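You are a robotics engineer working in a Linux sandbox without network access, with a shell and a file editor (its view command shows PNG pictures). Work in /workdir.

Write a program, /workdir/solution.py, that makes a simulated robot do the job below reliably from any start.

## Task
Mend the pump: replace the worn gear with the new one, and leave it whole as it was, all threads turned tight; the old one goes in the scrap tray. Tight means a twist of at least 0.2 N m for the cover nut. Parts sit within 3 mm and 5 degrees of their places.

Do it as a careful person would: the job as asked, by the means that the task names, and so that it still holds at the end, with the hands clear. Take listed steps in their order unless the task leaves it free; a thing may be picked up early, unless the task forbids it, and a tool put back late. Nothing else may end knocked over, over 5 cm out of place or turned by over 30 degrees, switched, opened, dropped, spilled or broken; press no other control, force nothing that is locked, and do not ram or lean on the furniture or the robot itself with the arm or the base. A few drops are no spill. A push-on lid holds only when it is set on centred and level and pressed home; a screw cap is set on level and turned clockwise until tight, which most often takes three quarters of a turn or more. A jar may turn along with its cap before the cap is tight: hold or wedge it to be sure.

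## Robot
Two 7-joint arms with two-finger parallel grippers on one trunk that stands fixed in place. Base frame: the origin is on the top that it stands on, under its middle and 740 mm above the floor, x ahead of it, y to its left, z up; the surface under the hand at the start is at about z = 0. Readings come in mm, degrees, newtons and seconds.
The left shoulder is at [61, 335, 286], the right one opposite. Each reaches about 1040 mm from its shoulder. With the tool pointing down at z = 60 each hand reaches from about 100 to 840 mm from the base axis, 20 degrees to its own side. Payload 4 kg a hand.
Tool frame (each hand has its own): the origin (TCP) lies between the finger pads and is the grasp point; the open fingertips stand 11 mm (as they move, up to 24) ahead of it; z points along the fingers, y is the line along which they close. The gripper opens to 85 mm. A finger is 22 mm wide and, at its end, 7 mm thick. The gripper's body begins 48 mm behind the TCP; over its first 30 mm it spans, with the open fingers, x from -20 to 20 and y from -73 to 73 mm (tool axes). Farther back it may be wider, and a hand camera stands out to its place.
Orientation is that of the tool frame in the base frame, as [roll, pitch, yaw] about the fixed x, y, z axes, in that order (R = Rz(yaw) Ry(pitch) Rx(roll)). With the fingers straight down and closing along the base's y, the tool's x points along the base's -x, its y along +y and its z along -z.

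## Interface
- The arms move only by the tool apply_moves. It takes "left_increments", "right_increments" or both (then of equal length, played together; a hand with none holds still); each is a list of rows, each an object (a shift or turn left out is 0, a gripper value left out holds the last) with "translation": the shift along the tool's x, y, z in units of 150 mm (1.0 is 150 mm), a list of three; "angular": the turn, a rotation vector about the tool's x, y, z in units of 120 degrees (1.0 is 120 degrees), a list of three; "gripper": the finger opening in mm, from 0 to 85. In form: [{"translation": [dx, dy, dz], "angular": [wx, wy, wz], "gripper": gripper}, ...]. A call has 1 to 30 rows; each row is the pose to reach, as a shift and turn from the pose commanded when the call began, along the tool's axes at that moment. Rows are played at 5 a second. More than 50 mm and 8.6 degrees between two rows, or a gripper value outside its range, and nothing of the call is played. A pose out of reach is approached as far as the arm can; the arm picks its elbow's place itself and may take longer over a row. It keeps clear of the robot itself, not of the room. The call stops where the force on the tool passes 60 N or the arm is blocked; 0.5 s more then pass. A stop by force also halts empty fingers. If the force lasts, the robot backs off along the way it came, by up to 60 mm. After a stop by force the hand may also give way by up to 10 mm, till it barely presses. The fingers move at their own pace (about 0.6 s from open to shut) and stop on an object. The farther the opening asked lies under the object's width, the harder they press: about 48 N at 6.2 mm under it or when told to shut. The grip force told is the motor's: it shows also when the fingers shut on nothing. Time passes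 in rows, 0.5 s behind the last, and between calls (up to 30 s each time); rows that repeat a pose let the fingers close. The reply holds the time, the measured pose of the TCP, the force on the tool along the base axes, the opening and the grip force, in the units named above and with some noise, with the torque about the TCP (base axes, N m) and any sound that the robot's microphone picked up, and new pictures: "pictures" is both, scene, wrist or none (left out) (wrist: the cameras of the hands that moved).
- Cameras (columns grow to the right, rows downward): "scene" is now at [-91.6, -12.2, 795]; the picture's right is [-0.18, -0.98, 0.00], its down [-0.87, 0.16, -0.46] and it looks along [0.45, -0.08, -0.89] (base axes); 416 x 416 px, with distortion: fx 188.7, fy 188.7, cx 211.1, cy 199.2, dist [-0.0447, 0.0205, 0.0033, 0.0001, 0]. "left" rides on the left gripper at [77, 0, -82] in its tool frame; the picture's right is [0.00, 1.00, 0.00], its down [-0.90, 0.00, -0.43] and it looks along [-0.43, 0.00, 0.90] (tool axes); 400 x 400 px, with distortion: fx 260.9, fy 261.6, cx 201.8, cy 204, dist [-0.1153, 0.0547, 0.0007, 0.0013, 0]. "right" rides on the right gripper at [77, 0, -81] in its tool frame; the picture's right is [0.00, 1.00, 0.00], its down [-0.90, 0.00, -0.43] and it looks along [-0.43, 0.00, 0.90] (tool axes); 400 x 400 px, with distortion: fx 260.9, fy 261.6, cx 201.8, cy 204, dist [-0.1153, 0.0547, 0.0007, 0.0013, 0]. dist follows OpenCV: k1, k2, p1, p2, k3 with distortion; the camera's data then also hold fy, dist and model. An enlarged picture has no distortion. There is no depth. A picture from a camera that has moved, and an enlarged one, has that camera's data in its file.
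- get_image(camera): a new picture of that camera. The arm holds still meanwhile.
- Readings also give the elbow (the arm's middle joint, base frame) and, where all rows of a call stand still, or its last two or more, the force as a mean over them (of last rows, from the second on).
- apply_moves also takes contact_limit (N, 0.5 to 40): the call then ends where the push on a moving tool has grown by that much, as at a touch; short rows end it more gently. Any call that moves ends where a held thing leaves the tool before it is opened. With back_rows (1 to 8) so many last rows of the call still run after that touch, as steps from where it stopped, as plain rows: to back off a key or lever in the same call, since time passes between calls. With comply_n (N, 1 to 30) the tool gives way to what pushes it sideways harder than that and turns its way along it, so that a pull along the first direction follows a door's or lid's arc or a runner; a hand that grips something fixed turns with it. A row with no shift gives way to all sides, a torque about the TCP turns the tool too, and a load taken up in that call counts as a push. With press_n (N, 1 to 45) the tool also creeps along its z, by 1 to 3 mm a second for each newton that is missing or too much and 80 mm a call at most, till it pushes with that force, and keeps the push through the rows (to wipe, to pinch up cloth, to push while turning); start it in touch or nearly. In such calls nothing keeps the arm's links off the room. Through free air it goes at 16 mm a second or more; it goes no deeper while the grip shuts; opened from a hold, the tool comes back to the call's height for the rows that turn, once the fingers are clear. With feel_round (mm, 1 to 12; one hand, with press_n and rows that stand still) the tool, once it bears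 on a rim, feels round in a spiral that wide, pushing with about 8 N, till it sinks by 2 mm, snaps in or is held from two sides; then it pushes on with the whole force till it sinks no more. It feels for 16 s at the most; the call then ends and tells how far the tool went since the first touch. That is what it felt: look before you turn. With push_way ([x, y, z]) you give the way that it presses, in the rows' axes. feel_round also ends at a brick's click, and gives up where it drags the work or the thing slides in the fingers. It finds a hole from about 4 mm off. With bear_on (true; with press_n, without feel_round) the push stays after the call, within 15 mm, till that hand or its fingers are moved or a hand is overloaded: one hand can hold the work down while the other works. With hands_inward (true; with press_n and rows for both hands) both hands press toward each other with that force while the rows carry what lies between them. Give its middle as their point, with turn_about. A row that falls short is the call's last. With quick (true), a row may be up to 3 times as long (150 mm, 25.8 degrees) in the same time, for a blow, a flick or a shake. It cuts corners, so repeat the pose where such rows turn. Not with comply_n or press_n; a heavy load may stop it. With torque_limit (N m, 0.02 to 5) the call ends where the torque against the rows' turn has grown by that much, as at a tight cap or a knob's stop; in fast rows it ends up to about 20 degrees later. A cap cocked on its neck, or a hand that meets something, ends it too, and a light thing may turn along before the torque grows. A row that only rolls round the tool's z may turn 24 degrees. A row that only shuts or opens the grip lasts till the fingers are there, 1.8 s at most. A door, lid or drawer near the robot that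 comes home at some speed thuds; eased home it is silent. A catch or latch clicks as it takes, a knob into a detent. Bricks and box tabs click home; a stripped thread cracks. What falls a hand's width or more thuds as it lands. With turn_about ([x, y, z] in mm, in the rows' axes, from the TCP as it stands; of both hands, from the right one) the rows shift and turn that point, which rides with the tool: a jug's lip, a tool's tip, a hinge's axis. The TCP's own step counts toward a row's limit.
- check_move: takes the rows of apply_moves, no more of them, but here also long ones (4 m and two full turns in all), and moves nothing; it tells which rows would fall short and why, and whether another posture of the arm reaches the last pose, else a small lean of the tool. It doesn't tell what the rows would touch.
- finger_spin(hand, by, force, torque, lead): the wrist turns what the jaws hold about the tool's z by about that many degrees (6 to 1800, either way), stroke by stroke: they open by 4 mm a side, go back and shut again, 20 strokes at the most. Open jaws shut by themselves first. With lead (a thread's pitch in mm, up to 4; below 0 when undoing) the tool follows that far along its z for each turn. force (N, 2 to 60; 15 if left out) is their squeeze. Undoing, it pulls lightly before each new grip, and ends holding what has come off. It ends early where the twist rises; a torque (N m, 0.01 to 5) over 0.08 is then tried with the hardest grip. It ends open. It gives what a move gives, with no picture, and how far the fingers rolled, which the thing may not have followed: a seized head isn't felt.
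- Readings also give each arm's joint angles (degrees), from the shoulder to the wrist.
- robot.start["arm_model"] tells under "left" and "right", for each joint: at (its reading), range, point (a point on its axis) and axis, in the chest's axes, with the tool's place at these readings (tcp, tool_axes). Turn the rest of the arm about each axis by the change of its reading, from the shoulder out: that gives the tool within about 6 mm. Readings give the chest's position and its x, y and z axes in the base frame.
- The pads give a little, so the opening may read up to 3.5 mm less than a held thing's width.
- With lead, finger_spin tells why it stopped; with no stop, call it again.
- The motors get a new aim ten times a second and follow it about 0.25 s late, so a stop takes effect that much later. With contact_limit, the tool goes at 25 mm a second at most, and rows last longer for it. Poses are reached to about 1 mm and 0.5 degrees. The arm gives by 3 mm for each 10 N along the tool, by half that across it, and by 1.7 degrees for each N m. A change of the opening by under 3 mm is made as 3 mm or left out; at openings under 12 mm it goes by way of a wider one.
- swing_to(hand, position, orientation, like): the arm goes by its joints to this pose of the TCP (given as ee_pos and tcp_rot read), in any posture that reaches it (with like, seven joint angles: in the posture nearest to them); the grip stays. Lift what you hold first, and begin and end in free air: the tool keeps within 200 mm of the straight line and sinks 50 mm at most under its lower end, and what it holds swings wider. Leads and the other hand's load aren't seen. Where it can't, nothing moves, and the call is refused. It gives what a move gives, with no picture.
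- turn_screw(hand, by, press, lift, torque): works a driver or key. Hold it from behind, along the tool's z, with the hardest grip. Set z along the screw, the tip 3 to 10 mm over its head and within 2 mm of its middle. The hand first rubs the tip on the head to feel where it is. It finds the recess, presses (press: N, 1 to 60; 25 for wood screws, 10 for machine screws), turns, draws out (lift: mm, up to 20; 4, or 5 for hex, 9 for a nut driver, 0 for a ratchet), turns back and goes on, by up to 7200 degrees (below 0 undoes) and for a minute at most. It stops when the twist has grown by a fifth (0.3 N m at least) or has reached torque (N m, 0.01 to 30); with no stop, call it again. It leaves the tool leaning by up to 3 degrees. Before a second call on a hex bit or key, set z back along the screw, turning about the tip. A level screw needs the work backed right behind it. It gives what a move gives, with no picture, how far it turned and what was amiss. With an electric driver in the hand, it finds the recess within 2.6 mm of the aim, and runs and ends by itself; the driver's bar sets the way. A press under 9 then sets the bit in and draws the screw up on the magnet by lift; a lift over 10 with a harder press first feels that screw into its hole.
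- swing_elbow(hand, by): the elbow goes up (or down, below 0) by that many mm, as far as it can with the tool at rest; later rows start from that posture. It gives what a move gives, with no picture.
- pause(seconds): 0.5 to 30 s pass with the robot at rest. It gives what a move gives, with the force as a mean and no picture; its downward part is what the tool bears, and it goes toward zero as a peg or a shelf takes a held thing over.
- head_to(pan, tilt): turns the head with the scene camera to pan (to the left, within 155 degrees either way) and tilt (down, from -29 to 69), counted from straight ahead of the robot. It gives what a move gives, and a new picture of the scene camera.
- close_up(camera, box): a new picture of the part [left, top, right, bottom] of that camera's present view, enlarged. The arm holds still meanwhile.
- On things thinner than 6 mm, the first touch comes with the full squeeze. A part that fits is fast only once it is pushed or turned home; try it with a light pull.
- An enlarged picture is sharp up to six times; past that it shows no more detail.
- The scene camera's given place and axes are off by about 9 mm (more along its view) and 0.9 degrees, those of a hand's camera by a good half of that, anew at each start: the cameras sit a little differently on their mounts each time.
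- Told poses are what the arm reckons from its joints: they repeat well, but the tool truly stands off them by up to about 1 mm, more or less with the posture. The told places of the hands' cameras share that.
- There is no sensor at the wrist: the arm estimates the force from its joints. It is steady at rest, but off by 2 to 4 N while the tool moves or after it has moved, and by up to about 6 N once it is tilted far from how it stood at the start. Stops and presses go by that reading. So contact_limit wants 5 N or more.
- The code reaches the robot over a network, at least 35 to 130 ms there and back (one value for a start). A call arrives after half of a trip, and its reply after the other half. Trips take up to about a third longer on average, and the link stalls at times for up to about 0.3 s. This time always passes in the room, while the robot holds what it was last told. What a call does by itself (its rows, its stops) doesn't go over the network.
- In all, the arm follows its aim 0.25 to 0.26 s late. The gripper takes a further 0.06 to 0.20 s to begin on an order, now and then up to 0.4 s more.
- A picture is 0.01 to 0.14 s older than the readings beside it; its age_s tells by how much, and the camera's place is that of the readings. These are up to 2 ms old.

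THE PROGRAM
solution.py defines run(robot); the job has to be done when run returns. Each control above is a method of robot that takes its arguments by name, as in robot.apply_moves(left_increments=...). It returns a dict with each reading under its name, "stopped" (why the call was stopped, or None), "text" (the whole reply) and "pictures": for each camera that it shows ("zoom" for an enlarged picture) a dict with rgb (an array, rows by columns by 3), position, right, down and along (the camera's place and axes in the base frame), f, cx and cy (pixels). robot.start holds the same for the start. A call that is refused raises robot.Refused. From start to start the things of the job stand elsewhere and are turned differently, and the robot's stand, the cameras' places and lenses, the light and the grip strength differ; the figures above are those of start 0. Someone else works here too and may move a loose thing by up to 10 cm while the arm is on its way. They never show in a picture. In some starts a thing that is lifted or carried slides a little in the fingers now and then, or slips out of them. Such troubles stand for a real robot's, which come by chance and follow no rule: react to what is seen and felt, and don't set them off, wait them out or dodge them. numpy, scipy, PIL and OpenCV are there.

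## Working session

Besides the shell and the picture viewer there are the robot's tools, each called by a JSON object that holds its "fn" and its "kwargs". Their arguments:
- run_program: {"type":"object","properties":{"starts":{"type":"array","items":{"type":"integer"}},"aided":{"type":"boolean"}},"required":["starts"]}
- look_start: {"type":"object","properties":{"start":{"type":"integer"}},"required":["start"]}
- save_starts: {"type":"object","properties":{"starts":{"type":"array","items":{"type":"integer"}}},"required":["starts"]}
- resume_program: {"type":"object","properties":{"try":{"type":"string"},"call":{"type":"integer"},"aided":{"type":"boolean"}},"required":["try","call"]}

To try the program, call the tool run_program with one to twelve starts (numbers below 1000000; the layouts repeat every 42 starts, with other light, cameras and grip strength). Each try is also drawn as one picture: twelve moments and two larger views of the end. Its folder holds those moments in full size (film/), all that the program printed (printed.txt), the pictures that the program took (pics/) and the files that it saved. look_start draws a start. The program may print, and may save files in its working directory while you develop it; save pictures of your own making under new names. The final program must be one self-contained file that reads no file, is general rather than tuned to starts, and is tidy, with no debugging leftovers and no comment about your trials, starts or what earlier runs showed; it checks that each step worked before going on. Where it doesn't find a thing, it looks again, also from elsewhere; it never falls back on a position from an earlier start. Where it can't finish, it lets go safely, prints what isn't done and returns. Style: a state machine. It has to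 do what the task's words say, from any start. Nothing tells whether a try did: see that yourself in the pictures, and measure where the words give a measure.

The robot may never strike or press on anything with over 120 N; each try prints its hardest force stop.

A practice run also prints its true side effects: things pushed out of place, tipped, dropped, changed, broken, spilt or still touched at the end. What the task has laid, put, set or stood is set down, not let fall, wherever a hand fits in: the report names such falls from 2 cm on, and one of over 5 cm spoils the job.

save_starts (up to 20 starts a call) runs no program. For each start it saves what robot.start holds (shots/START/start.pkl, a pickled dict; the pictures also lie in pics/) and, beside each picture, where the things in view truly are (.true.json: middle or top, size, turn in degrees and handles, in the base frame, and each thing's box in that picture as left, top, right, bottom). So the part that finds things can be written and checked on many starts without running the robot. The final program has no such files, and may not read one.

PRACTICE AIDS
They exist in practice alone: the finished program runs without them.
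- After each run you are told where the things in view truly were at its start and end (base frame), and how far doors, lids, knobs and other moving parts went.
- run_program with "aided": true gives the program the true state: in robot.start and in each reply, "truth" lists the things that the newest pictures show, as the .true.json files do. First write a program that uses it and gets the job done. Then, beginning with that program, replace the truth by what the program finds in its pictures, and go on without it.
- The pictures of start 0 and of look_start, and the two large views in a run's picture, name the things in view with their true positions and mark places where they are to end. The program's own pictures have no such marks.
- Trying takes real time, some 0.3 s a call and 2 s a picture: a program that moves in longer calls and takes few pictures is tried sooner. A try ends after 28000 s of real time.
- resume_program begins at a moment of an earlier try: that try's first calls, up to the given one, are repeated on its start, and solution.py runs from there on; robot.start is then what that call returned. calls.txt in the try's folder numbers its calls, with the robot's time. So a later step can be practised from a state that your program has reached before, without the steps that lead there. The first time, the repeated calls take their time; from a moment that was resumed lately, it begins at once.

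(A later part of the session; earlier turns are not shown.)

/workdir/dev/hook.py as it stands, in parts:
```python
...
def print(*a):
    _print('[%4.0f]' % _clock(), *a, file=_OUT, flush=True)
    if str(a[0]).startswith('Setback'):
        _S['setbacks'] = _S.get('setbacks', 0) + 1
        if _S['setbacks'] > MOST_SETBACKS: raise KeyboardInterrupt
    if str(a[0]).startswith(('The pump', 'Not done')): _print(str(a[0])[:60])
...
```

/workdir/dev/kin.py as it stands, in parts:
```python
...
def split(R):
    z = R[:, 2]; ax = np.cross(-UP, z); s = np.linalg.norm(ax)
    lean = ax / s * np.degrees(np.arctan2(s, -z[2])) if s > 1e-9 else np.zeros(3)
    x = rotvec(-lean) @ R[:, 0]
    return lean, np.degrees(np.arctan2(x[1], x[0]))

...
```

```bash
cd /workdir && cat src/f_parts.py src/h_job.py
```

```text
# ---------------------------------------------------------------------------
# The loose things and the ways to grasp them
# ---------------------------------------------------------------------------

@dataclass(frozen=True)
class Grip:
    """A place to hold a thing: its height in the thing's frame, its width, the opening to come with."""
    height: float
    width: float
    opening: float
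    aside: float = 0.0                  # how far off the thing's axis it lies
    spin: float = 0.0                   # how far the fingers' line is turned from the thing's y
    cost: float = 0.0


@dataclass(frozen=True)
class Kind:
    name: str
    shape: Shape
    body: Shape                         # a simpler solid, for silhouettes and clearances
    tint: Optional[Callable]
    radius: float
    symmetry: float                     # it looks the same after a turn by this angle
    straight: Optional[Grip] = None     # from above its top; the height is the TCP's
    waists: tuple = ()                  # grips that may come from any side; the first is at its widest
    seats: tuple = ()                   # the poses at which it may sit on the pump
    rests: tuple = (0,)                 # the tilts at which it may be let go on the table
    room: tuple = (45, 45)              # half the table that it wants when set aside
    slack: float = 0.6                  # how far its edges may lie from those of its shape

    @property
    def is_round(self):
        return self.symmetry < 180


def gear_kind(name, tint):
    return Kind(name, GEAR, TOOTHLESS_GEAR, tint, 26, TOOTH_ANGLE, Grip(51, 12, 30),
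                (Grip(18.7, 35, 58), Grip(38, 12, 30, cost=150)), rests=(0, 43, 90, 123, 180),
                seats=tuple(shift(x, 0, GEAR_SEAT) for x in POCKETS), room=(50, 50))


NEW_GEAR, WORN_GEAR = gear_kind("new gear", brass), gear_kind("worn gear", rust)
DRIVE_GEAR = gear_kind("drive gear", None)
COVER_NUT = Kind("cover nut", NUT, NUT, brass, 20, 15, Grip(30, 26.5, 44),
                 (Grip(21.7, 26.5, 50), Grip(4, 14.6, 40)), rests=(0, 71, 90, 180),
                 seats=tuple(shift(x, 0, z) for x in STUDS for z in (NUT_SEAT, THREAD_START)))
PUMP_COVER = Kind("cover", COVER, COVER, None, 66, 180, Grip(32.5, 28, 50),
                  (Grip(4.5, 52, 74, aside=30), Grip(17, 28, 50), Grip(17, 58, 80, spin=90)),
                  seats=(shift(z=HOUSING_TOP),), rests=(0, 60, 72, 180), room=(76, 52), slack=0.95)
SCRAP_TRAY = Kind("scrap tray", TRAY, TRAY, scarlet, 88, 180, slack=2.2)


class Part:
    """A loose thing: where it was last known to be, and whether that is still to be trusted."""

    def __init__(self, kind):
        self.kind, self.pose, self.sure = kind, None, False
        self.strangers, self.failed_grasps = np.zeros((0, 3)), []

    def seen_at(self, pose):
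        """Takes, of the poses that look like this one, the one turned least from the last."""
        spin = 0.0 if self.pose is None else yaw_of(inverse(self.pose) @ pose)
        self.pose, self.sure = pose @ turn(z=wrap(spin, self.kind.symmetry) - spin), True

    @property
    def middle(self):
        return self.kind.body.corners_at(self.pose).mean(0)

    def risk(self, move):
        """The added cost of a grasp that comes near unknown things, or that has failed before."""
        points = np.concatenate([place(inverse(move.touch @ shift(z=-back)), self.strangers) for back in (0, 20, 40)])
        near = sum(solid.holds(points, 5.0).sum() for solid in hand_shape(round(move.gap)).solids)
        failures = sum(rows_between(move.touch, tool, 3.0) < 3 for tool in self.failed_grasps)
        return min(400.0, 8.0 * near) + 120.0 * failures


@dataclass
class Move:
    """The hand goes through the air to hover, and from there straight to touch."""
    cost: float
    arm: Arm
    hover: np.ndarray
    touch: np.ndarray
    gap: float
    grip: Optional[Grip] = None


HOVER, MOST_LEAN = 80.0, 61.0
PITCHES = (0, *(sign * pitch for pitch in range(12, 61, 8) for sign in (1, -1)))


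def grasp(arm, tool, grip, cost=0.0):
    return Move(cost + grip.cost + arm.effort(tool), arm, tool @ shift(z=-HOVER), tool, grip.opening, grip)


def straight_grasps(arm, part, heading=None):
    """Grasps along the thing's axis; with a heading, the nearer to it or its opposite the better."""
    kind = part.kind
    if tilt_of(part.pose) > 50:
        return []
    first = TOOTH_ANGLE / 2 if kind.symmetry == TOOTH_ANGLE else 0.0
    tools = [part.pose @ shift(z=kind.straight.height) @ turn(z=spin) @ FINGERS_DOWN
             for spin in np.arange(first, 360, kind.symmetry)]
    return [grasp(arm, tool, kind.straight, 0 if heading is None else 3 * abs(wrap(yaw_of(tool) - heading, 180)))
            for tool in tools]


def tool_for_tilt(hold, tilt):
    """The tool's turn, as upright as can be, that gives a held thing this tilt."""
    axis = (FINGERS_DOWN @ hold)[:3, 2]
    wanted = (turn(z=bearing(axis)) @ turn(y=tilt))[:3, 2]
    return turn_onto(axis, wanted) @ FINGERS_DOWN


def rests_in_reach(kind, hold, width):
    """The tilts at which a held thing can be set down with the hand off the table, as (tilt, tool)."""
    for tilt in kind.rests:
        tool = standing_on(0, kind, tool_for_tilt(hold, tilt) @ hold) @ inverse(hold)
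        if lean_of(tool) <= MOST_LEAN and hand_shape(round(width)).corners_at(tool)[:, 2].min() > 1.5:
            yield tilt, tool


def pinches(part, grip):
    """Upright frames of the tool at the places of a grip where the fingers' line is nearly level."""
    spins = grip.spin + np.array([0, 180])
    if part.kind.is_round:
        spins = np.arange(0, 180, 18) + bearing(part.pose[2, :3]) * (10 < tilt_of(part.pose) < 170)
    for spin, sign in itertools.product(spins, (1, -1)):
        frame = part.pose @ turn(z=spin) @ shift(grip.aside, 0, grip.height)
        closing = sign * frame[:3, 1]
        if abs(closing[2]) < 0.35:
            level = turn(z=bearing(closing) + 90) @ FINGERS_DOWN
            yield shift(*spot(frame)) @ turn_onto(level[:3, 1], closing) @ level


def waist_grasps(arm, part, to_right=True):
    """Grasps across the thing from any side; the more upright it can then be set, the better."""
    kind, body, middle, moves = part.kind, part.kind.body.solids_at(part.pose), part.middle, []
    for grip in kind.waists:
        hand, pads = hand_shape(round(grip.width)), hand_shape(round(grip.width) + 2).solids[:2]
        for pinch, pitch, depth, aside in itertools.product(pinches(part, grip), PITCHES, (10, 6, 2), (0, 7, -7)):
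            tool = pinch @ turn(y=pitch) @ shift(aside, 0, depth - fingertips(grip.width))
            if (hand.corners_at(tool)[:, 2].min() < 1.5 or not arm.in_reach(tool)
                    or place(inverse(tool), middle)[2] < 0
                    or not all(pad.moved(tool).clears(solid, 0.0) for pad in pads for solid in body)):
                continue
            rest = next(rests_in_reach(kind, inverse(tool) @ part.pose, grip.width), None)
            if rest:
                righting = 2 * rest[0] + strain_of(rest[1]) if to_right else 0
                moves.append(grasp(arm, tool, grip, righting + 4 * (10 - depth) + 2 * abs(aside)))
    return moves


# ---------------------------------------------------------------------------
# The job
# ---------------------------------------------------------------------------

class State(enum.Enum):
    SURVEY = "finding the pump"
    MEASURE_PUMP = "measuring the pump"
    FIND_NEW_GEAR = "finding the new gear"
    UNDO_NUT = "undoing the cover nuts"
    PARK_NUT = "laying the cover nuts aside"
    PARK_COVER = "taking the cover off"
    LOOK_INSIDE = "finding the worn gear"
    SCRAP_WORN_GEAR = "putting the worn gear into the scrap tray"
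    FIT_NEW_GEAR = "putting the new gear in"
    FIT_COVER = "putting the cover on"
    START_NUT = "putting the cover nuts on"
    TIGHTEN_NUT = "tightening the cover nuts"
    INSPECT = "looking the pump over"
    DONE = "done"


MOST_VISITS = 12
TURNING_GRIP = Grip(38, 26.5, 42)
TIGHT_TORQUES = (0.45, 0.45, 0.38, 0.32)


class Job:
    """A state machine. Each state looks whether its aim is met, and else does one step toward it."""

    def __init__(self, robot):
        self.bench = Bench(robot)
        self.stud, self.pocket, self.scrapping_arm = 0, 0, None

    def run(self):
        state, visits = State.SURVEY, collections.Counter()
        while state is not State.DONE:
            visits[state, self.stud] += 1
            if visits[state, self.stud] > MOST_VISITS:
                return self.give_up(state)
            try:
                state = getattr(self, state.name.lower())()
            except Setback as setback:
                print(f"Setback while {state.value}: {setback}.")
                self.recover()
        print("The pump is mended.")

    def give_up(self, state):
        self.recover()
        with contextlib.suppress(Setback):
            for arm in self.bench.arms:
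                self.bench.rise(arm, REST_HEIGHT)
        states = list(State)
        print("Not done:", "; ".join(left.value for left in states[states.index(state):-1]) + ".")

    def recover(self):
        """Empties the hands without letting anything fall, and lifts them clear."""
        bench = self.bench
        for arm in bench.arms:
            with contextlib.suppress(Setback):
                bench.link.call("pause", seconds=0.5)
                arm.aim = arm.pose
                arm.mind_load(None)
                if arm.held:
                    bench.lift(arm)
                    bench.set_aside(arm.held, arm)
            with contextlib.suppress(Setback):
                if arm.held:
                    arm.held.sure = False
                    arm.feel_to(shift(z=-arm.held.pose[2, 3] - 10) @ arm.aim, PUSH)
            with contextlib.suppress(Setback):
                if arm.held or arm.reading("finger_force") > 5:
                    arm.let_go(min(85.0, max(arm.gap + 16, 30.0)))
                bench.rise(arm, 170)

    # Seats

    @property
    def nut(self):
        return self.bench.nuts[self.stud]

    def nut_seat(self, height=NUT_SEAT):
        return shift(STUDS[self.stud], 0, height)

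    def nut_is_on_stud(self):
        return self.bench.sits_at(self.nut, self.nut_seat(), THREAD_START - NUT_SEAT + 2.5)

    def is_aside(self, part):
        return not self.bench.over_pump(part.middle)

    # Getting to know the bench

    def survey(self):
        bench, pump = self.bench, None
        for arm in bench.arms:
            bench.rise(arm, REST_HEIGHT - 30)
        bench.rest_both()
        bench.link.call("head_to", pan=0, tilt=62)
        bench.leaflet = find_leaflet(bench.scene.close_up(bench.scene.shoot(), np.array([480.0, 0, 100]), 520))
        for view in bench.scene_views():
            if pump is None:
                pump = find_pump(view, bench.screens())
            if bench.tray.pose is None:
                bench.tray.pose = next((flat_pose(*point[:2], 0) for point in bench.sightings(bench.tray, view)), None)
            if pump is not None and bench.tray.pose is not None:
                break
        if pump is None:
            raise Setback("the pump is not in view")
        bench.pump = pump
        bench.cover.seen_at(bench.pump @ shift(z=HOUSING_TOP))
        for nut, x in zip(bench.nuts, STUDS):
            nut.seen_at(bench.pump @ shift(x, 0, NUT_SEAT))
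        bench.worker = self.scrapping_arm = min(bench.arms, key=self.awkwardness)
        return State.MEASURE_PUMP

    def awkwardness(self, arm):
        def radius(part):
            return norm((spot(part.pose) - arm.shoulder)[:2])

        tray = self.bench.tray
        return (sum(max(0.0, 300 - radius(nut), radius(nut) - 620) for nut in self.bench.nuts)
                + (0.0 if tray.pose is None else 0.1 * radius(tray)))

    def measure_pump(self):
        self.bench.calibrate(self.bench.worker)
        return State.FIND_NEW_GEAR

    def find_new_gear(self):
        self.bench.locate(self.bench.new_gear)
        return State.UNDO_NUT

    # Opening the pump

    def come_to_nut(self, sense):
        """Brings the open fingers round the nut, wound up for a stroke; gives the stroke's angle."""
        bench, arm = self.bench, self.bench.worker
        for half in (150, 125, 100, 70):
            tool = self.turning_pose(-sense * half)
            if bench.begin([grasp(arm, tool, TURNING_GRIP)], self.nut):
                break
        else:
            raise Setback("the nut is out of reach")
        if not (bench.check(arm, self.nut) and self.nut_is_on_stud()):
            self.nut.sure = False
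            raise Setback("the nut is not seen on its stud")
        tool = self.turning_pose(-sense * half)
        arm.slide(shift(z=25) @ tool)
        if arm.feel_to(tool, PUSH) > 3:
            raise Setback("the fingers met something at the nut")
        ends = [half + end for end in (150, 125, 100, 70) if arm.can_follow(arm.rolled(sense * (half + end)))]
        return half, max(ends, default=half)

    def turning_pose(self, twist):
        """The hand on the stud's axis at the nut's height."""
        height = np.clip(self.nut.pose[2, 3], NUT_SEAT, THREAD_START) + TURNING_GRIP.height
        point = spot(self.bench.pump @ self.nut_seat(height))
        return shift(*point) @ turn(z=bearing(point - self.bench.worker.shoulder) + twist) @ FINGERS_DOWN

    def stroke(self, angle, **limits):
        """Grips the nut and turns it; tells why the turn ended early, or None."""
        arm = self.bench.worker
        arm.grip(TURNING_GRIP.width)
        before = arm.twist()
        why = arm.play(arm.rolled(angle, angle / 360 * THREAD_PITCH), **limits)
        self.nut.pose = shift(z=(arm.twist() - before) / 360 * THREAD_PITCH) @ self.nut.pose
        return why

    def wind_back(self, twist):
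        arm = self.bench.worker
        arm.play([arm.aim, *arm.rolled(twist - arm.twist()), self.turning_pose(twist)], TURNING_GRIP.opening)

    def undo_nut(self):
        self.bench.locate(self.nut)
        if self.nut_is_on_stud():
            self.unscrew()
        return State.PARK_NUT

    def unscrew(self):
        """Turns the nut off its thread and lifts it."""
        bench, arm = self.bench, self.bench.worker
        half, angle = self.come_to_nut(1)
        for _ in range(int(12 * 360 / angle)):
            self.stroke(angle)
            if self.nut.pose[2, 3] > THREAD_START - 0.5 and self.nut_is_free():
                break
            self.wind_back(-half)
        else:
            raise Setback("the nut does not come free")
        self.nut.pose = bench.pump @ self.nut_seat(THREAD_START)
        arm.let_go(TURNING_GRIP.opening)
        arm.slide(shift(z=THREAD_START + COVER_NUT.straight.height + 2 - arm.aim[2, 3]) @ arm.aim)
        self.nut.sure = False
        arm.take_hold(self.nut, COVER_NUT.straight.width)
        bench.lift(arm)

    def nut_is_free(self):
        """Pulls lightly: a nut that is off its thread rises with the hand."""
        arm = self.bench.worker
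        aim, height, force = arm.aim, arm.pose[2, 3], arm.reading("contact_force")[2]
        arm.play([shift(z=2.5) @ aim, shift(z=5) @ aim, shift(z=5) @ aim])
        free = arm.pose[2, 3] > height + 3.2 and arm.reading("contact_force")[2] > force - 7
        arm.play([shift(z=2.5) @ aim, aim])
        return free

    def park_nut(self):
        bench = self.bench
        if not bench.holder(self.nut):
            bench.locate(self.nut)
            if self.nut_is_on_stud():
                return State.UNDO_NUT
            if self.is_aside(self.nut):
                self.stud = 1 - self.stud
                return State.UNDO_NUT if self.stud else State.PARK_COVER
        bench.set_aside(self.nut, bench.worker)
        return State.PARK_NUT

    def park_cover(self):
        bench = self.bench
        bench.locate(bench.cover)
        if self.is_aside(bench.cover):
            return State.LOOK_INSIDE
        bench.set_aside(bench.cover, bench.worker)
        return State.PARK_COVER

    def look_inside(self):
        bench = self.bench
        middle = place(bench.pump, [0, 0, HOUSING_TOP])
        camera, view = bench.look_at(middle, 60)
        view = camera.close_up(view, middle, 50)
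        rustiness = [sample(rust(view), view.project(place(bench.pump, at_height(circle(9, x), HOUSING_TOP)))).mean()
                     for x in POCKETS]
        if abs(rustiness[0] - rustiness[1]) < 0.2:
            raise Setback("neither gear looks worn")
        self.pocket = int(np.argmax(rustiness))
        bench.worn_gear.seen_at(bench.pump @ flat_pose(POCKETS[self.pocket], 0, TOOTH_ANGLE / 2, GEAR_SEAT))
        bench.drive_gear.seen_at(bench.pump @ shift(POCKETS[1 - self.pocket], 0, GEAR_SEAT))
        return State.SCRAP_WORN_GEAR

    # Changing the gear

    def scrap_worn_gear(self):
        bench, gear = self.bench, self.bench.worn_gear
        bench.locate(bench.tray)
        if not (bench.is_in_tray(gear) and bench.tray_holds_something()):
            bench.locate(gear)
        if bench.is_in_tray(gear):
            return State.FIT_NEW_GEAR
        arm = bench.take(gear, bench.grasps(self.scrapping_arm, gear, to_right=False))
        if arm and not bench.put_in_tray(arm):
            self.scrapping_arm = bench.other(arm)
        if not arm or arm.held:
            bench.set_aside(gear, self.scrapping_arm)
        return State.SCRAP_WORN_GEAR

    def fit(self, part, seat, entry):
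        """Puts a part on its seat if it can be taken squarely, and else stands it up within reach."""
        bench = self.bench
        heading = yaw_of(bench.pump) if bench.over_pump(part.middle) else None
        if bench.take(part, straight_grasps(bench.worker, part, heading)):
            bench.insert(bench.worker, seat, entry)
        else:
            bench.set_aside(part, bench.worker)

    def fit_new_gear(self):
        bench, gear = self.bench, self.bench.new_gear
        bench.locate(gear)
        if bench.sits_at(gear, shift(POCKETS[self.pocket], 0, GEAR_SEAT)):
            return State.FIT_COVER
        bench.recheck(bench.drive_gear)
        meshing = TOOTH_ANGLE / 2 - yaw_of(inverse(bench.pump) @ bench.drive_gear.pose)
        self.fit(gear, flat_pose(POCKETS[self.pocket], 0, meshing, GEAR_SEAT), HOUSING_TOP)
        return State.FIT_NEW_GEAR

    # Closing the pump

    def fit_cover(self):
        bench, seat = self.bench, shift(z=HOUSING_TOP)
        bench.locate(bench.cover)
        if bench.sits_at(bench.cover, seat):
            return State.START_NUT
        self.fit(bench.cover, seat, STUD_TOP)
        return State.FIT_COVER

    def start_nut(self):
        self.bench.locate(self.nut)
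        if self.nut_is_on_stud():
            return State.TIGHTEN_NUT
        self.fit(self.nut, self.nut_seat(THREAD_START), STUD_TOP)
        return State.START_NUT

    def tighten_nut(self):
        bench, arm = self.bench, self.bench.worker
        bench.locate(self.nut)
        if not self.nut_is_on_stud():
            return State.START_NUT
        half, angle = self.come_to_nut(-1)
        torques = iter(TIGHT_TORQUES)
        for _ in range(int(12 * 360 / angle)):
            overdue = self.nut.pose[2, 3] < NUT_SEAT - 1
            if self.stroke(-angle, torque_limit=0.4) or overdue:
                if self.nut_is_tight(next(torques, TIGHT_TORQUES[-1]) if overdue else TIGHT_TORQUES[0]):
                    break
            self.wind_back(half)
        else:
            raise Setback("the nut does not get tight")
        arm.set_gap(TURNING_GRIP.opening)
        bench.back_off(arm)
        self.nut.pose, self.nut.sure = bench.pump @ self.nut_seat(), False
        bench.locate(self.nut)
        if not bench.sits_at(self.nut, self.nut_seat()):
            if self.nut_is_on_stud():
                self.unscrew()
            raise Setback("the nut got tight before it was down on the cover")
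        self.stud = 1 - self.stud
        return State.START_NUT if self.stud else State.INSPECT

    def nut_is_tight(self, torque):
        """Tight means that the twist rises to the torque twice running."""
        arm = self.bench.worker
        for _ in range(2):
            reply = self.bench.link.call("finger_spin", hand=arm.side, by=90, force=25, torque=torque, lead=THREAD_PITCH)
            arm.aim = arm.pose
            if "torque" not in (reply["stopped"] or ""):
                return False
        return True

    def inspect(self):
        bench = self.bench
        if not (bench.recheck(bench.cover) and bench.sits_at(bench.cover, shift(z=HOUSING_TOP))):
            raise Setback("the cover is not seen on its seat")
        for arm in bench.arms:
            bench.rise(arm, REST_HEIGHT - 100)
        return State.DONE


def run(robot):
    Job(robot).run()
```

```bash
cd /workdir && sed -n 1,330p src/g_cell.py
```

```text
# ---------------------------------------------------------------------------
# The bench: what is known of it, and the skills of looking, taking and putting
# ---------------------------------------------------------------------------

REST_HEIGHT, ELBOW_ROOM, SIDE_ROOM = 400.0, 260.0, 85.0
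SEARCH_RANGE = 620.0
POOR_FIT, GOOD_FIT, SURE_FIT = 0.45, 0.6, 0.7
TOUCH, PUSH = 7.0, 12.0
OVER_PUMP, LOW_LEVEL = 104.0, 15.0


def distance_to_segment(point, a, b):
    point, a, b = point[:2], a[:2], b[:2]
    return norm(a + (b - a) * np.clip((point - a) @ (b - a) / ((b - a) @ (b - a)), 0, 1) - point)


class Bench:
    def __init__(self, robot):
        self.link = Link(robot)
        self.arms = [Arm(self.link, "left"), Arm(self.link, "right")]
        self.scene = Camera(self.link)
        self.cameras = {arm: Camera(self.link, arm) for arm in self.arms}
        self.worker, self.pump = self.arms[1], None
        self.leaflet, self.leaflet_doubt = None, 30.0
        self.nuts = [Part(COVER_NUT), Part(COVER_NUT)]
        self.cover, self.tray = Part(PUMP_COVER), Part(SCRAP_TRAY)
        self.new_gear, self.worn_gear, self.drive_gear = Part(NEW_GEAR), Part(WORN_GEAR), Part(DRIVE_GEAR)
        self.parts = [*self.nuts, self.cover, self.tray, self.new_gear, self.worn_gear, self.drive_gear]
        self.posts = [Solid.prism(circle(48, *arm.shoulder[:2], 8), 0, 340) for arm in self.arms]
        self.posts.append(Solid.prism(circle(45, corners=8), 0, 400))
        self.free_ys = [point[1] for arm in self.arms for point in (arm.shoulder, spot(arm.pose))]

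    # What stands where

    def other(self, arm):
        return self.arms[1 - self.arms.index(arm)]

    def holder(self, part):
        return next((arm for arm in self.arms if arm.held is part), None)

    def part_solids(self, *without):
        return [solid for part in self.parts if part.pose is not None and part not in without
                for solid in part.kind.body.solids_at(part.pose)]

    def screens(self):
        """The tall things that may stand in the way of a look."""
        return self.posts + ([] if self.leaflet is None else [LEAFLET_PICTURES.moved(self.leaflet)])

    def solids(self, *without):
        pump = [] if self.pump is None else PUMP.solids_at(self.pump)
        return pump + self.screens() + self.part_solids(*without)

    def obstacles(self, *without):
        """All that the hands keep off. Far beside where they or any thing have been, there may be a wall."""
        right, left = min(self.free_ys) - SIDE_ROOM, max(self.free_ys) + SIDE_ROOM
        fixed = [Solid.prism(rectangle(-2000, 2000, *ys), 0, 2000) for ys in ((-2000, right), (left, 2000))]
        if self.leaflet is not None:
            fixed += LEAFLET.solids_at(self.leaflet) + LEAFLET.solids_at(self.leaflet @ shift(y=-self.leaflet_doubt))
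        return self.solids(*without, *(arm.held for arm in self.arms)) + fixed

    # Moving

    def rise(self, arm, height):
        top = raised(arm.aim, height)
        if top[2, 3] > arm.aim[2, 3]:
            arm.play(line(arm.aim, top))

    def rest(self, arm, room=lambda pose: 0.0, least=-1.0):
        """Puts the hand high before its shoulder, or farther out if that gives more room than the least."""
        obstacles = self.obstacles()
        poses = [arm.from_polar(radius, arm.outward * azimuth, REST_HEIGHT, 0)
                 for azimuth in range(-10, 91, 10) for radius in (300, 380, 460)]
        goal = max((pose for pose in poses if arm.is_clear(pose, 85, obstacles, 8.0)), key=room, default=poses[0])
        if room(goal) > least and rows_between(arm.aim, goal) > 0.5:
            high = raised(arm.aim, REST_HEIGHT)
            arm.travel(arm.route(goal, arm.gap, obstacles) or line(arm.aim, high) + arm.arc(high, goal))

    def rest_both(self):
        """Clears the scene camera's view; the hand that is farther across goes first."""
        for arm in sorted(self.arms, key=lambda arm: arm.outward * arm.aim[1, 3]):
            with contextlib.suppress(Setback):
                self.rest(arm)

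    def unwind(self, arm):
        """Gets an arm out of a wound-up posture, high above the bench; tells whether it did."""
        if not arm.is_wound_up():
            return False
        self.rise(arm, REST_HEIGHT - 50)
        arm.unwind()
        return not arm.is_wound_up()

    def make_room(self, arm, target):
        """Takes the other hand out of this arm's way to a pose."""
        other, ends = self.other(arm), [spot(target), place(target, [0, 0, -WRIST_BEHIND_TOOL])]

        def room(pose):
            return min(ELBOW_ROOM, *(distance_to_segment(spot(pose), arm.shoulder, end) for end in ends))

        self.rest(other, room, room(other.aim) + 30 if other.aim[2, 3] > REST_HEIGHT - 30 else -1.0)

    def begin(self, moves, *touched):
        """Goes to the hover pose of the cheapest move that can be made, and gives it; or None."""
        around, beside, refusals = self.obstacles(), self.obstacles(*touched), 0
        for move in sorted(moves, key=lambda move: move.cost):
            arm, last_leg = move.arm, line(move.hover, move.touch, 12.0)
            if not (arm.in_reach(move.hover) and arm.in_reach(move.touch)
                    and all(arm.is_clear(pose, move.gap, beside, 1.0) for pose in last_leg[::-1])
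                    and arm.is_clear(move.hover, move.gap, around, 8.0)):
                continue
            route = arm.route(move.hover, move.gap, around)
            if route is None:
                continue
            self.make_room(arm, move.touch)
            if arm.can_follow(route + [move.hover, move.touch]):
                arm.travel(route, None if arm.held else move.gap)
                return move
            if self.unwind(arm):
                return self.begin(moves, *touched)
            refusals += 1
            if refusals > 30:
                break
        return None

    def back_off(self, arm, distance=HOVER):
        arm.slide(arm.aim @ shift(z=-distance))

    # Looking

    def look_moves(self, arm, point, radius, distance, unlike=(), twists=range(-150, 151, 30)):
        """Poses from which the hand's camera has a ball round the point in view."""
        mount, room = self.cameras[arm].mount, float(np.clip(0.66 - radius / distance, 0.05, 0.42))
        azimuth, hiding = bearing(point - arm.shoulder), self.screens()
        hiding += [] if self.pump is None or self.over_pump(point) else PUMP.solids_at(self.pump)
        rays = [(0, -room), (room, -0.8 * room), (-room, -0.8 * room)]
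        if radius < 50 and not arm.held:
            rays.append((0, 0))
        moves = []
        for twist, lean, (x, y) in itertools.product(twists, (0, 15, -15, 30, -30, -45), rays):
            facing = turn(z=azimuth) @ turn(y=lean) @ turn(z=twist) @ FINGERS_DOWN
            ray = (facing @ mount)[:3, :3] @ [x, y, 1] / norm([x, y, 1])
            eye, slant = point - distance * ray, angle_between(-ray, UP)
            if (slant < 55 and all(angle_between(ray, point - view.eye) > 30 for view in unlike)
                    and not any(solid.hides(point[None], eye, skin=-8.0)[0] for solid in hiding)):
                tool = shift(*(eye - place(facing, spot(mount)))) @ facing
                cost = arm.effort(tool) + 0.6 * slant + 60 * (arm is not self.worker)
                moves.append(Move(cost, arm, tool, tool, 85))
        return moves

    def look_at(self, point, radius, unlike=(), arms=None):
        """Brings a hand's camera over a point; gives the camera and its view."""
        arms = arms or [arm for arm in self.arms if not self.other(arm).held]
        for distance in (170 + 1.1 * radius, 260 + 1.1 * radius):
            move = self.begin([move for arm in arms for move in self.look_moves(arm, point, radius, distance, unlike)])
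            if move:
                camera = self.cameras[move.arm]
                if not camera.calibrated:
                    self.calibrate(move.arm)
                    return self.look_at(point, radius, unlike, [move.arm])
                return camera, camera.shoot()
        raise Setback("no hand can look at the place")

    def over_pump(self, point):
        x, y, _ = place(inverse(self.pump), point)
        return PLATE[0, 0] - 12 < x < PLATE[2, 0] + 12 and PLATE[0, 1] - 12 < y < PLATE[2, 1] + 12

    def calibrate(self, arm):
        """Finds how the hand's camera sits on its mount, and the pump's pose, from views all round it."""
        camera, middle = self.cameras[arm], place(self.pump, [0, -10, 25])
        camera.calibrated, views, poses = True, [], []
        shape, on_pump = Shape(1).add(PUMP, np.eye(4)), [part for part in self.parts if self.is_seated(part)]
        for part in on_pump:
            shape.add(part.kind.shape, inverse(self.pump) @ part.pose)
        sense = -1 if arm.twist() > 0 else 1
        for twist, distance in ((-120, 270), (0, 230), (120, 270)):
            twists = sense * twist + np.array([0, -25, 25])
            if not self.begin(self.look_moves(arm, middle, 105, distance, views[-1:], twists)
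                              + self.look_moves(arm, middle, 105, distance + 70, views[-1:], twists)):
                continue
            view = camera.close_up(camera.shoot(), middle, 135)
            pose, share = find_afloat(shape, view, self.pump)
            if share > SURE_FIT:
                views.append(view)
                poses.append(pose)
        if len(views) < 2:
            camera.calibrated = arm is not self.worker
            raise Setback("the pump is not to be seen well from two sides")
        numbers = mounting(views, poses)
        camera.correction = nudge(numbers[:6])
        if arm is self.worker:
            self.move_pump(flat_pose(*numbers[6:]))

    def move_pump(self, pose):
        """Takes a better pose for the pump, and for the parts that sit on it."""
        for part in self.parts:
            if self.is_seated(part):
                part.pose = pose @ inverse(self.pump) @ part.pose
        self.pump = pose

    def is_seated(self, part):
        return (part.sure and not self.holder(part) and self.over_pump(part.middle)
                and part.pose[2, 3] > 20 and tilt_of(part.pose) < 5)

    def refit_pump(self, view):
        pose, share = fit_pose(PUMP, [view], self.pump, on_table(2, 1), FINE_REACHES, self.part_solids())
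        if share > GOOD_FIT:
            self.move_pump(pose)

    def refit_leaflet(self, views):
        pose, share = fit_pose(LEAFLET, views, self.leaflet, on_table(15, 3), (30, 20, 12, 8, 5, 3))
        if share > GOOD_FIT:
            self.leaflet, self.leaflet_doubt = pose, 5.0

    def best_fit(self, part, views, seeds, spread, reaches):
        """The best pose refined from the seeds, with its merit from 0 to 1."""
        kind, others = part.kind, self.solids(part)
        spins = (0, 12, -12) if kind.symmetry == TOOTH_ANGLE else (0,)
        reaches = np.maximum(reaches, kind.slack)
        fits = [fit_pose(kind.shape, views, seed @ turn(z=spin), spread, reaches, others)
                for seed in seeds for spin in spins]
        return max(((pose, share * coloured(kind, views, pose, others)) for pose, share in fits
                    if self.has_room(kind, pose)), key=merit_of, default=(None, 0.0))

    def has_room(self, kind, pose, play=3.5):
        """Whether a thing could be at a pose without sticking in the table or the pump."""
        for seat in kind.seats:
            corners = kind.body.corners_at(inverse(self.pump @ seat) @ pose)
            if norm(corners.mean(0)[:2]) < 15 and corners[:, 2].min() > -play:
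                return True
        pump = PUMP.solids_at(self.pump)
        return all(solid.low[2] > -play and all(solid.clears(other, -play) for other in pump)
                   for solid in kind.body.solids_at(pose))

    def check(self, arm, part):
        """Looks whether a thing is where it is thought to be, and corrects its pose."""
        camera = self.cameras[arm]
        view = camera.shoot()
        if self.over_pump(part.middle):
            self.refit_pump(view)
        view = camera.close_up(view, part.middle, 1.35 * part.kind.radius)
        seed, spread = part.pose, [3, 3, 0.5, 1, 1, 6]
        if tilt_of(seed) < 1.5:
            seed, spread = flat_pose(*seed[:2, 3], yaw_of(seed), seed[2, 3]), on_table(3, 6)
        pose, merit = self.best_fit(part, [view], [seed], spread, COARSE_REACHES[1:])
        part.sure = merit > GOOD_FIT
        if part.sure:
            part.pose = pose
        return part.sure

    def check_hold(self, arm):
        """Measures how the held thing sits in the fingers."""
        camera, part = self.cameras[arm], arm.held
        view = camera.shoot()
        self.refit_pump(view)
        view = camera.close_up(view, part.middle, part.kind.radius + 12)
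        pose, merit = self.best_fit(part, [view], [part.pose], [1.5, 1.5, 1, 2, 2, 4], FINE_REACHES)
        if merit < SURE_FIT:
            slid = [arm.pose @ shift(x, 0, z) @ turn(y=pitch) @ arm.hold
                    for x, z, pitch in itertools.product((-4, 0, 4), (0, 5, 10), (-8, 0, 8))]
            pose, merit = max((pose, merit), self.best_fit(part, [view], slid, [3, 3, 3, 5, 5, 6], FINE_REACHES),
                              key=merit_of)
        if merit < POOR_FIT:
            raise Setback(f"the {part.kind.name} is not seen well in the fingers")
        part.pose, arm.hold = pose, inverse(arm.pose) @ pose

    # Finding

    def scene_views(self):
        """Enlarged pictures of the bench, with the head turned this way and that."""
        for pan in (0, 50, -50):
            self.link.call("head_to", pan=pan, tilt=62)
            view = self.scene.shoot()
            for point in ([230, 190, 0], [230, -190, 0], [620, -190, 0], [620, 190, 0], [200, -520, 0], [200, 520, 0]):
                point = np.array(point, float)
                if view.lens.shows(view.project(point)):
                    self.rest_both()
                    yield self.scene.close_up(view, point, 300)

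    def search_views(self, part):
        """Views in which a thing may be, the likeliest first."""
        def hand_view(point, radius):
            try:
                level = HOUSING_TOP if self.over_pump(point) else LOW_LEVEL
                yield self.look_at(np.array([*point[:2], level]), radius)[1]
            except Setback:
                return

        if part.pose is not None:
            yield from hand_view(part.middle, 70)
        yield from itertools.islice(self.scene_views(), 6)
        for point in (spot(self.pump), *(arm.shoulder * [1, k, 0] + [x, 0, 0] for arm in self.arms
                                         for x, k in ((110, 0.55), (200, 1.0), (420, 0.5)))):
            yield from hand_view(point, 170)
        yield from self.scene_views()

    def sightings(self, part, view):
        """Points at which the thing seems to be in a view."""
        if part.kind.tint:
            return [point for point, _ in self.blobs_of(part, view)]
        known = self.solids(part, *(other for other in self.parts if not other.sure and other is not self.tray))
        points = outlines(part.kind, view, known + ([] if self.leaflet is None else LEAFLET.solids_at(self.leaflet)))
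        on_pump = place(self.pump, [0, 0, HOUSING_TOP + 10])
        return points + [on_pump] * bool(view.sees(on_pump[None], [])[0])

    def blobs_of(self, part, view):
        least, most = (1500, 40000) if part.kind is SCRAP_TRAY else (130, 3200)
        known = [solid for other in (*self.nuts, self.new_gear) if other is not part and other.sure
                 for solid in other.kind.body.solids_at(other.pose)]
        if part.pose is None and self.pump is not None:
            known += PUMP.solids_at(self.pump) + COVER.solids_at(self.cover.pose)
        found = blobs(view, part.kind.tint, LOW_LEVEL, least, most, known + self.screens())
        return [(self.likeliest_point(view, point), mask) for point, mask in found]

    def likeliest_point(self, view, point):
        """The point of the same ray at the pump's height if that is over the pump, else the point itself."""
        high = view.on_level(view.project(point), HOUSING_TOP)
        return high if self.pump is not None and self.over_pump(high) else point

    def measure(self, part, point):
        """Finds a thing's pose near a point from two sides; tells whether it is there."""
        kind, wide_views, views = part.kind, [], []
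        self.free_ys += [point[1] - kind.radius, point[1] + kind.radius]
        for _ in range(2):
            camera, view = self.look_at(point, kind.radius + 25, views)
            if kind.tint:
                point = min(self.sightings(part, view), default=None,
                            key=lambda seen: norm(view.project(seen) - view.project(point)))
                if point is None:
                    return False
```

```bash
cd /workdir && sed -n 330,630p src/g_cell.py
```

```text
                    return False
            wide_views.append(view)
            views.append(camera.close_up(view, point, 1.4 * kind.radius + 10))
        pose, merit = self.pose_in(part, views, point)
        if merit > GOOD_FIT:
            part.seen_at(pose)
            if self.leaflet is not None and LEAFLET.solids_at(self.leaflet)[0].holds(part.middle[None], 60)[0]:
                self.refit_leaflet(wide_views)
            part.strangers = strangers(wide_views, part.middle, kind.radius, self.solids())
        return merit > GOOD_FIT

    def seeds(self, part, views, point):
        """Lists of poses from which to fit a thing that is seen near a point, the likeliest first."""
        kind = part.kind
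        for poses in ([self.pump @ seat for seat in kind.seats], [] if part.pose is None else [part.pose]):
            yield [pose for pose in poses if norm((spot(pose) - point)[:2]) < 60]
        if kind.is_round:
            found = [self.blobs_of(part, view) for view in views]
            if all(found):
                masks = [min(some, key=lambda blob: norm(blob[0] - point))[1] for some in found]
                poses = lying_poses(kind, views, masks)
                yield poses
                yield [shift(*(depth * view.ray(view.project(point)))) @ pose
                       for pose in poses for view in views for depth in (-9, 9)]
        elif kind is PUMP_COVER:
            levels = (0, HOUSING_TOP, STUD_TOP - 6) if self.over_pump(point) else (0,)
            yield resting_poses(kind, views[0], point, levels, [turn(), turn(x=180)], 3)
            leanings = [turn(x=roll) for roll in range(22, 180, 22)] + [turn(y=pitch) for pitch in (15, 30, 150, 165)]
            yield resting_poses(kind, views[0], point, levels[:2], leanings, 1)
        else:
            yield resting_poses(kind, views[0], point, (0,), [turn()], 3)

    def pose_in(self, part, views, point):
        """The pose of a thing that may lie any way, from two views of it, with its merit."""
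        best, spread = (None, 0.0), on_table(5, 5) if part is self.tray else [4, 4, 3, 6, 6, 10]
        for seeds in self.seeds(part, views, point):
            best = max(best, self.best_fit(part, views, seeds, spread, COARSE_REACHES), key=merit_of)
            if merit_of(best) > SURE_FIT:
                break
        for _ in range(2):
            if POOR_FIT < merit_of(best) < SURE_FIT:
                best = max(best, self.best_fit(part, views, shaken(part.kind, best[0]), spread, COARSE_REACHES[1:]),
                           key=merit_of)
        if part.kind.waists and merit_of(best) > POOR_FIT and tilt_of(best[0]) > 6:
            best = self.right_way_round(part, views, best)
        pose, merit = best
        if merit > GOOD_FIT and tilt_of(pose) < 6 and abs(pose[2, 3]) < 3:
            standing = self.best_fit(part, views, [flat_pose(*pose[:2, 3], yaw_of(pose))], on_table(2, 4), FINE_REACHES)
            if merit_of(standing) > max(GOOD_FIT, merit - 0.2):
                return standing
        return best

    def right_way_round(self, part, views, fit):
        """Of a fit and its reverse, the one that leaves less of the thing out; in doubt the upright one."""
        waist = shift(z=part.kind.waists[0].height)
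        reverse = fit[0] @ waist @ turn(x=180) @ inverse(waist)
        fits = [fit, self.best_fit(part, views, [reverse], [2, 2, 2, 4, 4, 10], FINE_REACHES)]
        return max((fit for fit in fits if fit[0] is not None),
                   key=lambda fit: merit_of(fit) - 4 * left_out(part.kind, views, fit[0]) + 0.03 * fit[0][2, 2])

    def locate(self, part):
        """Makes sure where a thing is, searching wider and wider."""
        if part.sure:
            return
        tried, expected = [], spot(self.pump) if part.pose is None else part.middle
        for view in self.search_views(part):
            for point in sorted(self.sightings(part, view), key=lambda point: norm(point - expected))[:3]:
                if norm(point - expected) < SEARCH_RANGE and sum(norm(point - other) < 30 for other in tried) < 2:
                    tried.append(point)
                    try:
                        if self.measure(part, point):
                            return
                    except Setback:
                        continue
        raise Setback(f"the {part.kind.name} is not to be found")

    def free_spot(self, part, arms):
        """A bare place on the table near the pump that these arms can reach from above."""
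        to_flip = part is self.cover and tilt_of(part.pose) > 90
        x, y = np.add(part.kind.room, [25 * to_flip, 0])
        room, obstacles = Solid.prism(rectangle(-x, x, -y, y), 0, 100), self.obstacles(part)

        def spot_at(point):
            """Square to the pump; but across the arm for a flip, since the hand leans best sideways."""
            yaw = bearing(point - self.worker.shoulder) + 90 if to_flip else yaw_of(self.pump)
            return flat_pose(*point[:2], yaw)

        def cost(pose):
            radii = [norm((spot(pose) - arm.shoulder)[:2]) for arm in arms]
            return (norm(spot(pose) - spot(self.pump)) + 0.5 * norm(spot(pose) - part.middle)
                    + sum(2 * max(0.0, 320 - radius, radius - 600) for radius in radii))

        def usable(pose):
            hands = [pose @ shift(z=35) @ turn(z=yaw) @ FINGERS_DOWN for yaw in (0, 180)]
            return all(room.moved(pose).clears(other, 0) for other in obstacles) and all(
                any(arm.in_reach(hand) and arm.is_clear(hand, 60, obstacles, 8.0) for hand in hands) for arm in arms)

        spots = filter(usable, sorted(map(spot_at, place(self.pump, grid(330, 330, 15))), key=cost))
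        spots, corners = list(itertools.islice(spots, 150)), grid(x, y, 4)
        for _ in range(8):
            if not spots:
                break
            _, view = self.look_at(spot(spots[0]), np.hypot(x, y) + 10)
            solids, unevenness = self.solids(), clutter(view)
            for k, pose in enumerate(list(spots)):
                points = place(pose, corners)
                seen = view.sees(points, solids)
                if seen.mean() > (0.6 if k == 0 else 0.9):
                    if sample(unevenness, view.project(points[seen])).max() < 1:
                        return pose
                elif k > 0:
                    continue
                spots = [other for other in spots if other is not pose]
        raise Setback(f"there is no free place for the {part.kind.name}")

    # Taking and putting

    def take(self, part, moves):
        """Takes a thing by the best of these grasps and lifts it; gives the arm, or None if none will do."""
        move = self.begin([replace(move, cost=move.cost + part.risk(move)) for move in moves], part)
        if move is None:
            return None
        arm, before = move.arm, part.pose
        if not self.cameras[arm].calibrated:
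            self.calibrate(arm)
            return self.take(part, moves)
        if not self.check(arm, part):
            raise Setback(f"the {part.kind.name} is no longer where it was")
        waist = [0, 0, move.grip.height]
        touch = shift(*(place(part.pose, waist) - place(before, waist))) @ move.touch
        part.sure = False
        part.failed_grasps.append(touch)
        arm.slide(touch @ shift(z=-45))
        if arm.feel_to(touch, PUSH) > 3.5:
            raise Setback(f"the fingers met something on the way to the {part.kind.name}")
        arm.take_hold(part, move.grip.width)
        self.lift(arm)
        part.failed_grasps = []
        return arm

    def lift(self, arm):
        """Draws the held thing up, gently for as long as it may still be caught."""
        seated = self.over_pump(arm.held.middle)
        if seated and 3 < tilt_of(arm.held.pose) < 20:
            self.level_out(arm)
        if seated and arm.feel_to(shift(z=32) @ arm.aim, 25) > 4:
            raise Setback(f"the {arm.held.kind.name} does not come off")
        arm.slide(shift(z=max(5.0, (OVER_PUMP if seated else 55) - arm.held.pose[2, 3])) @ arm.aim)

    def level_out(self, arm):
        """Frees a cocked thing by raising its low side."""
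        part = arm.held
        corners = part.kind.body.solids_at(part.pose)[0].corners
        pivot = shift(*corners[corners[:, 2].argmax()])
        level = pivot @ turn_onto(part.pose[:3, 2], UP) @ inverse(pivot) @ arm.aim
        arm.play([between(arm.aim, level, share) for share in np.linspace(0.2, 1, 5)], contact_limit=25)

    def carry_over(self, arm, tools, point, level, height):
        """Carries the held thing over a point, turned as the best of these (cost, tool) pairs turns it."""
        kind, moves = arm.held.kind, []
        for cost, tool in tools:
            pose = standing_on(level, kind, tool @ arm.hold)
            touch = shift(*(point - kind.body.corners_at(pose).mean(0))[:2]) @ pose @ inverse(arm.hold)
            moves.append(Move(cost + arm.effort(touch), arm, shift(z=height) @ touch, touch, arm.held_width + 18))
        return self.begin(moves)

    def lower(self, move):
        """Lowers the held thing till it bears, lets go and backs off."""
        arm, part, below = move.arm, move.arm.held, shift(z=-8) @ move.touch
        arm.slide(shift(z=25) @ move.touch)
        if arm.feel_to(below, TOUCH) > 12 and arm.feel_to(below, PUSH) > 24:
            raise Setback(f"the {part.kind.name} met something on its way down")
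        arm.let_go(move.gap)
        part.pose, part.sure = move.touch @ arm.hold, False
        self.back_off(arm)

    def set_down(self, arm, pose):
        """Sets the held thing on a free spot, as upright as the grasp allows."""
        part, tools = arm.held, []
        for tilt, tool in rests_in_reach(part.kind, arm.hold, arm.held_width):
            square = turn(z=yaw_of(pose) - yaw_of(tool @ arm.hold)) @ tool
            tools += [(3 * tilt + 4 * abs(wrap(yaw, 180)) * (not part.kind.is_round), turn(z=yaw) @ square)
                      for yaw in range(0, 360, 20)]
        move = self.carry_over(arm, tools, spot(pose), 0, 55)
        if move is None:
            raise Setback(f"the {part.kind.name} cannot be brought to the free place")
        self.lower(move)
        if tilt_of(part.pose) < 5:
            self.check(arm, part)

    def grasps(self, arm, part, to_right=True):
        heading = yaw_of(self.pump) if self.is_seated(part) else None
        straight = [move for move in straight_grasps(arm, part, heading) if arm.in_reach(move.touch)]
        waist = [] if self.is_seated(part) else waist_grasps(arm, part, to_right)
        for move in waist:
            move.cost += 100
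        return straight + waist

    def set_aside(self, part, receiver):
        """Brings a thing to a free spot that the receiving arm reaches."""
        arm = self.holder(part)
        if arm:
            return self.set_down(arm, self.free_spot(part, {arm, receiver}))
        self.locate(part)
        for arm in (self.worker, self.other(self.worker)):
            if self.grasps(arm, part):
                pose = self.free_spot(part, {arm, receiver})
                if self.take(part, self.grasps(arm, part)):
                    return self.set_down(arm, pose)
        part.sure = False
        raise Setback(f"no hand can take the {part.kind.name}")

    def put_in_tray(self, arm):
        """Sets the held thing into the tray; tells whether this arm gets there."""
        for _ in range(3):
            self.locate(self.tray)
            way = spot(self.tray.pose) - arm.shoulder
            tools = [(0, turn(z=bearing(way)) @ turn(y=lean) @ turn(z=twist) @ FINGERS_DOWN)
                     for lean in range(-40, 41, 8) for twist in range(-150, 151, 30)]
            move = self.carry_over(arm, tools, spot(self.tray.pose), TRAY_FLOOR, 42)
            if move is None:
                return False
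            before = spot(self.tray.pose)
            if self.check(arm, self.tray) and norm(spot(self.tray.pose) - before) < 8:
                self.lower(move)
                return True
        raise Setback("the tray does not stay where it is seen")

    def tray_holds_something(self):
        camera, view = self.look_at(self.tray.middle, self.tray.kind.radius)
        if not self.check(camera.arm, self.tray):
            raise Setback("the tray is no longer where it was")
        floor = place(self.tray.pose, grid(*np.subtract(TRAY_INSIDE, 6), 2) + (TRAY_FLOOR + 3) * UP)
        floor = floor[view.sees(floor, TRAY.solids_at(self.tray.pose)[1:])]
        return 4 * (1 - sample(scarlet(view), view.project(floor))).sum() > 300

    def is_in_tray(self, part):
        x, y, z = place(inverse(self.tray.pose), part.middle)
        return abs(x) < TRAY_INSIDE[0] and abs(y) < TRAY_INSIDE[1] and z < TRAY_RIM

    # Fitting

    def sits_at(self, part, seat, height_play=2.5, side_play=5.0):
        x, y, z = spot(inverse(self.pump @ seat) @ part.pose)
        return part.sure and np.hypot(x, y) < side_play and -5 < z < height_play and tilt_of(part.pose) < 5

    def recheck(self, part):
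        camera, _ = self.look_at(part.middle, part.kind.radius + 25)
        return self.check(camera.arm, part)

    def insert(self, arm, seat, entry):
        """Puts the held part down to its seat on the pump; it first meets the pump at the entry's height."""
        part, along = arm.held, yaw_of(self.pump)

        def tools():
            return [self.pump @ seat @ turn(z=spin) @ inverse(arm.hold)
                    for spin in np.arange(0, 360, part.kind.symmetry)]

        def above(tool, height):
            return shift(z=height - seat[2, 3]) @ tool

        def cost(tool):
            reversed_cover = part is self.cover and abs(wrap(yaw_of(tool @ arm.hold) - along)) > 90
            return arm.effort(tool) + 3 * abs(wrap(yaw_of(tool) - along, 180)) + 500 * reversed_cover

        if not self.begin([Move(cost(tool), arm, above(tool, OVER_PUMP), tool, part.kind.straight.opening)
                           for tool in tools()]):
            raise Setback(f"the {part.kind.name} cannot be brought over the pump")
        for _ in range(3):
            self.check_hold(arm)
            tool = min(tools(), key=lambda tool: norm(turn_of(inverse(arm.aim) @ tool)))
            aligned = above(tool, OVER_PUMP - 8)
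            arm.travel(line(arm.aim, aligned) + line(aligned, above(tool, entry + 6)))
            if self.push_home(arm, tool):
                arm.let_go(part.kind.straight.opening)
                part.pose = tool @ arm.hold
                self.back_off(arm)
                part.sure = self.check(arm, part) and self.sits_at(part, seat, side_play=2.0)
                return
            self.lift(arm)
        raise Setback(f"the {part.kind.name} does not go home")

    def push_home(self, arm, tool):
        def home():
            return arm.pose[2, 3] < tool[2, 3] + 3.5

        def down():
            return (-arm.aim[2, :3]).tolist()

        arm.feel_to(shift(z=-7) @ tool, PUSH)
        if not home() and arm.held.kind.symmetry == TOOTH_ANGLE:
            part = arm.held.pose
            rocking = [part @ turn(z=angle) @ inverse(part) @ arm.aim for angle in
                       (2, 4, 6, 8, 10, 5, 0, -2, -4, -6, -8, -10, -5, 0)]
            arm.play(rocking, press_n=6, push_way=down())
        if not home():
            arm.play([arm.aim] * 2, press_n=10, feel_round=3, push_way=down())
        return home()
```

```bash
cd /workdir && cp -r src /tmp/src_025b && cat src/*.py > /tmp/all.py && python3 - <<'E'
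import ast,re,collections
s=open('/tmp/all.py').read(); t=ast.parse(s)
names=collections.Counter()
for n in ast.walk(t):
    if isinstance(n,ast.Name) and isinstance(n.ctx,ast.Load): names[n.id]+=1
    if isinstance(n,ast.Attribute) and isinstance(n.ctx,ast.Load): names[n.attr]+=1
for n in ast.walk(t):
    if isinstance(n,(ast.FunctionDef,ast.ClassDef)) and not names[n.name] and not n.name.startswith('__'): print('unused def',n.name)
    if isinstance(n,ast.Name) and isinstance(n.ctx,ast.Store) and not names[n.id] and n.id!='_': print('unused var',n.id,n.lineno)
    if isinstance(n,ast.Attribute) and isinstance(n.ctx,ast.Store) and not names[n.attr]: print('unused attr',n.attr,n.lineno)
    if isinstance(n,(ast.Import,ast.ImportFrom)):
        for a in n.names:
            if not names[(a.asname or a.name)]: print('unused import',a.name)
    if isinstance(n,ast.FunctionDef):
        used={m.id for m in ast.walk(n) if isinstance(m,ast.Name) and isinstance(m.ctx,ast.Load)}
        for a in n.args.args:
            if a.arg not in used and a.arg not in('self','cls'): print('unused arg',n.name,a.arg)
        for m in ast.walk(n):
            if isinstance(m,ast.Name) and isinstance(m.ctx,ast.Store) and m.id not in used and m.id!='_': print('unused local',n.name,m.id)
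for i,l in enumerate(s.split('\n'),1):
    if len(l)>120: print('long',i,l)
    if l.rstrip()!=l: print('trail',i)
print([ (i,l) for i,l in enumerate(s.split('\n'),1) if 'print' in l])
E
cat dev/sub.py
```

```text
unused def survey
unused def measure_pump
unused def find_new_gear
unused def undo_nut
unused def park_nut
unused def park_cover
unused def look_inside
unused def scrap_worn_gear
unused def fit_new_gear
unused def fit_cover
unused def start_nut
unused def tighten_nut
unused def inspect
long 655         found += sweep(LEAFLET, view, [flat_pose(*middle[:2], facing + yaw) for yaw in range(-80, 81, 5)], 100, 12, keep=1)
long 666             fits.append(find_standing(CLOSED_PUMP, view, (a + b) / 2 * [1, 1, 0], bearing(b - a) + np.array([-4, 0, 4]), 12, 3))
long 2169             reply = self.bench.link.call("finger_spin", hand=arm.side, by=90, force=25, torque=torque, lead=THREAD_PITCH)
[(1892, '                print(f"Setback while {state.value}: {setback}.")'), (1894, '        print("The pump is mended.")'), (1902, '        print("Not done:", "; ".join(left.value for left in states[states.index(state):-1]) + ".")')]
def sub(f,a,b):
    f=f if '/' in f else __import__('glob').glob(f'/workdir/src/{f}_*.py')[0]
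    s=open(f).read(); assert s.count(a)==1,(f,s.count(a),a); open(f,'w').write(s.replace(a,b))
def cut(f,a,b,new):
    f=f if '/' in f else __import__('glob').glob(f'/workdir/src/{f}_*.py')[0]
    s=open(f).read(); assert s.count(a)==1,(f,s.count(a),a); i=s.index(a); j=s.index(b,i+1) if b else len(s); open(f,'w').write(s[:i]+new+s[j:])
```

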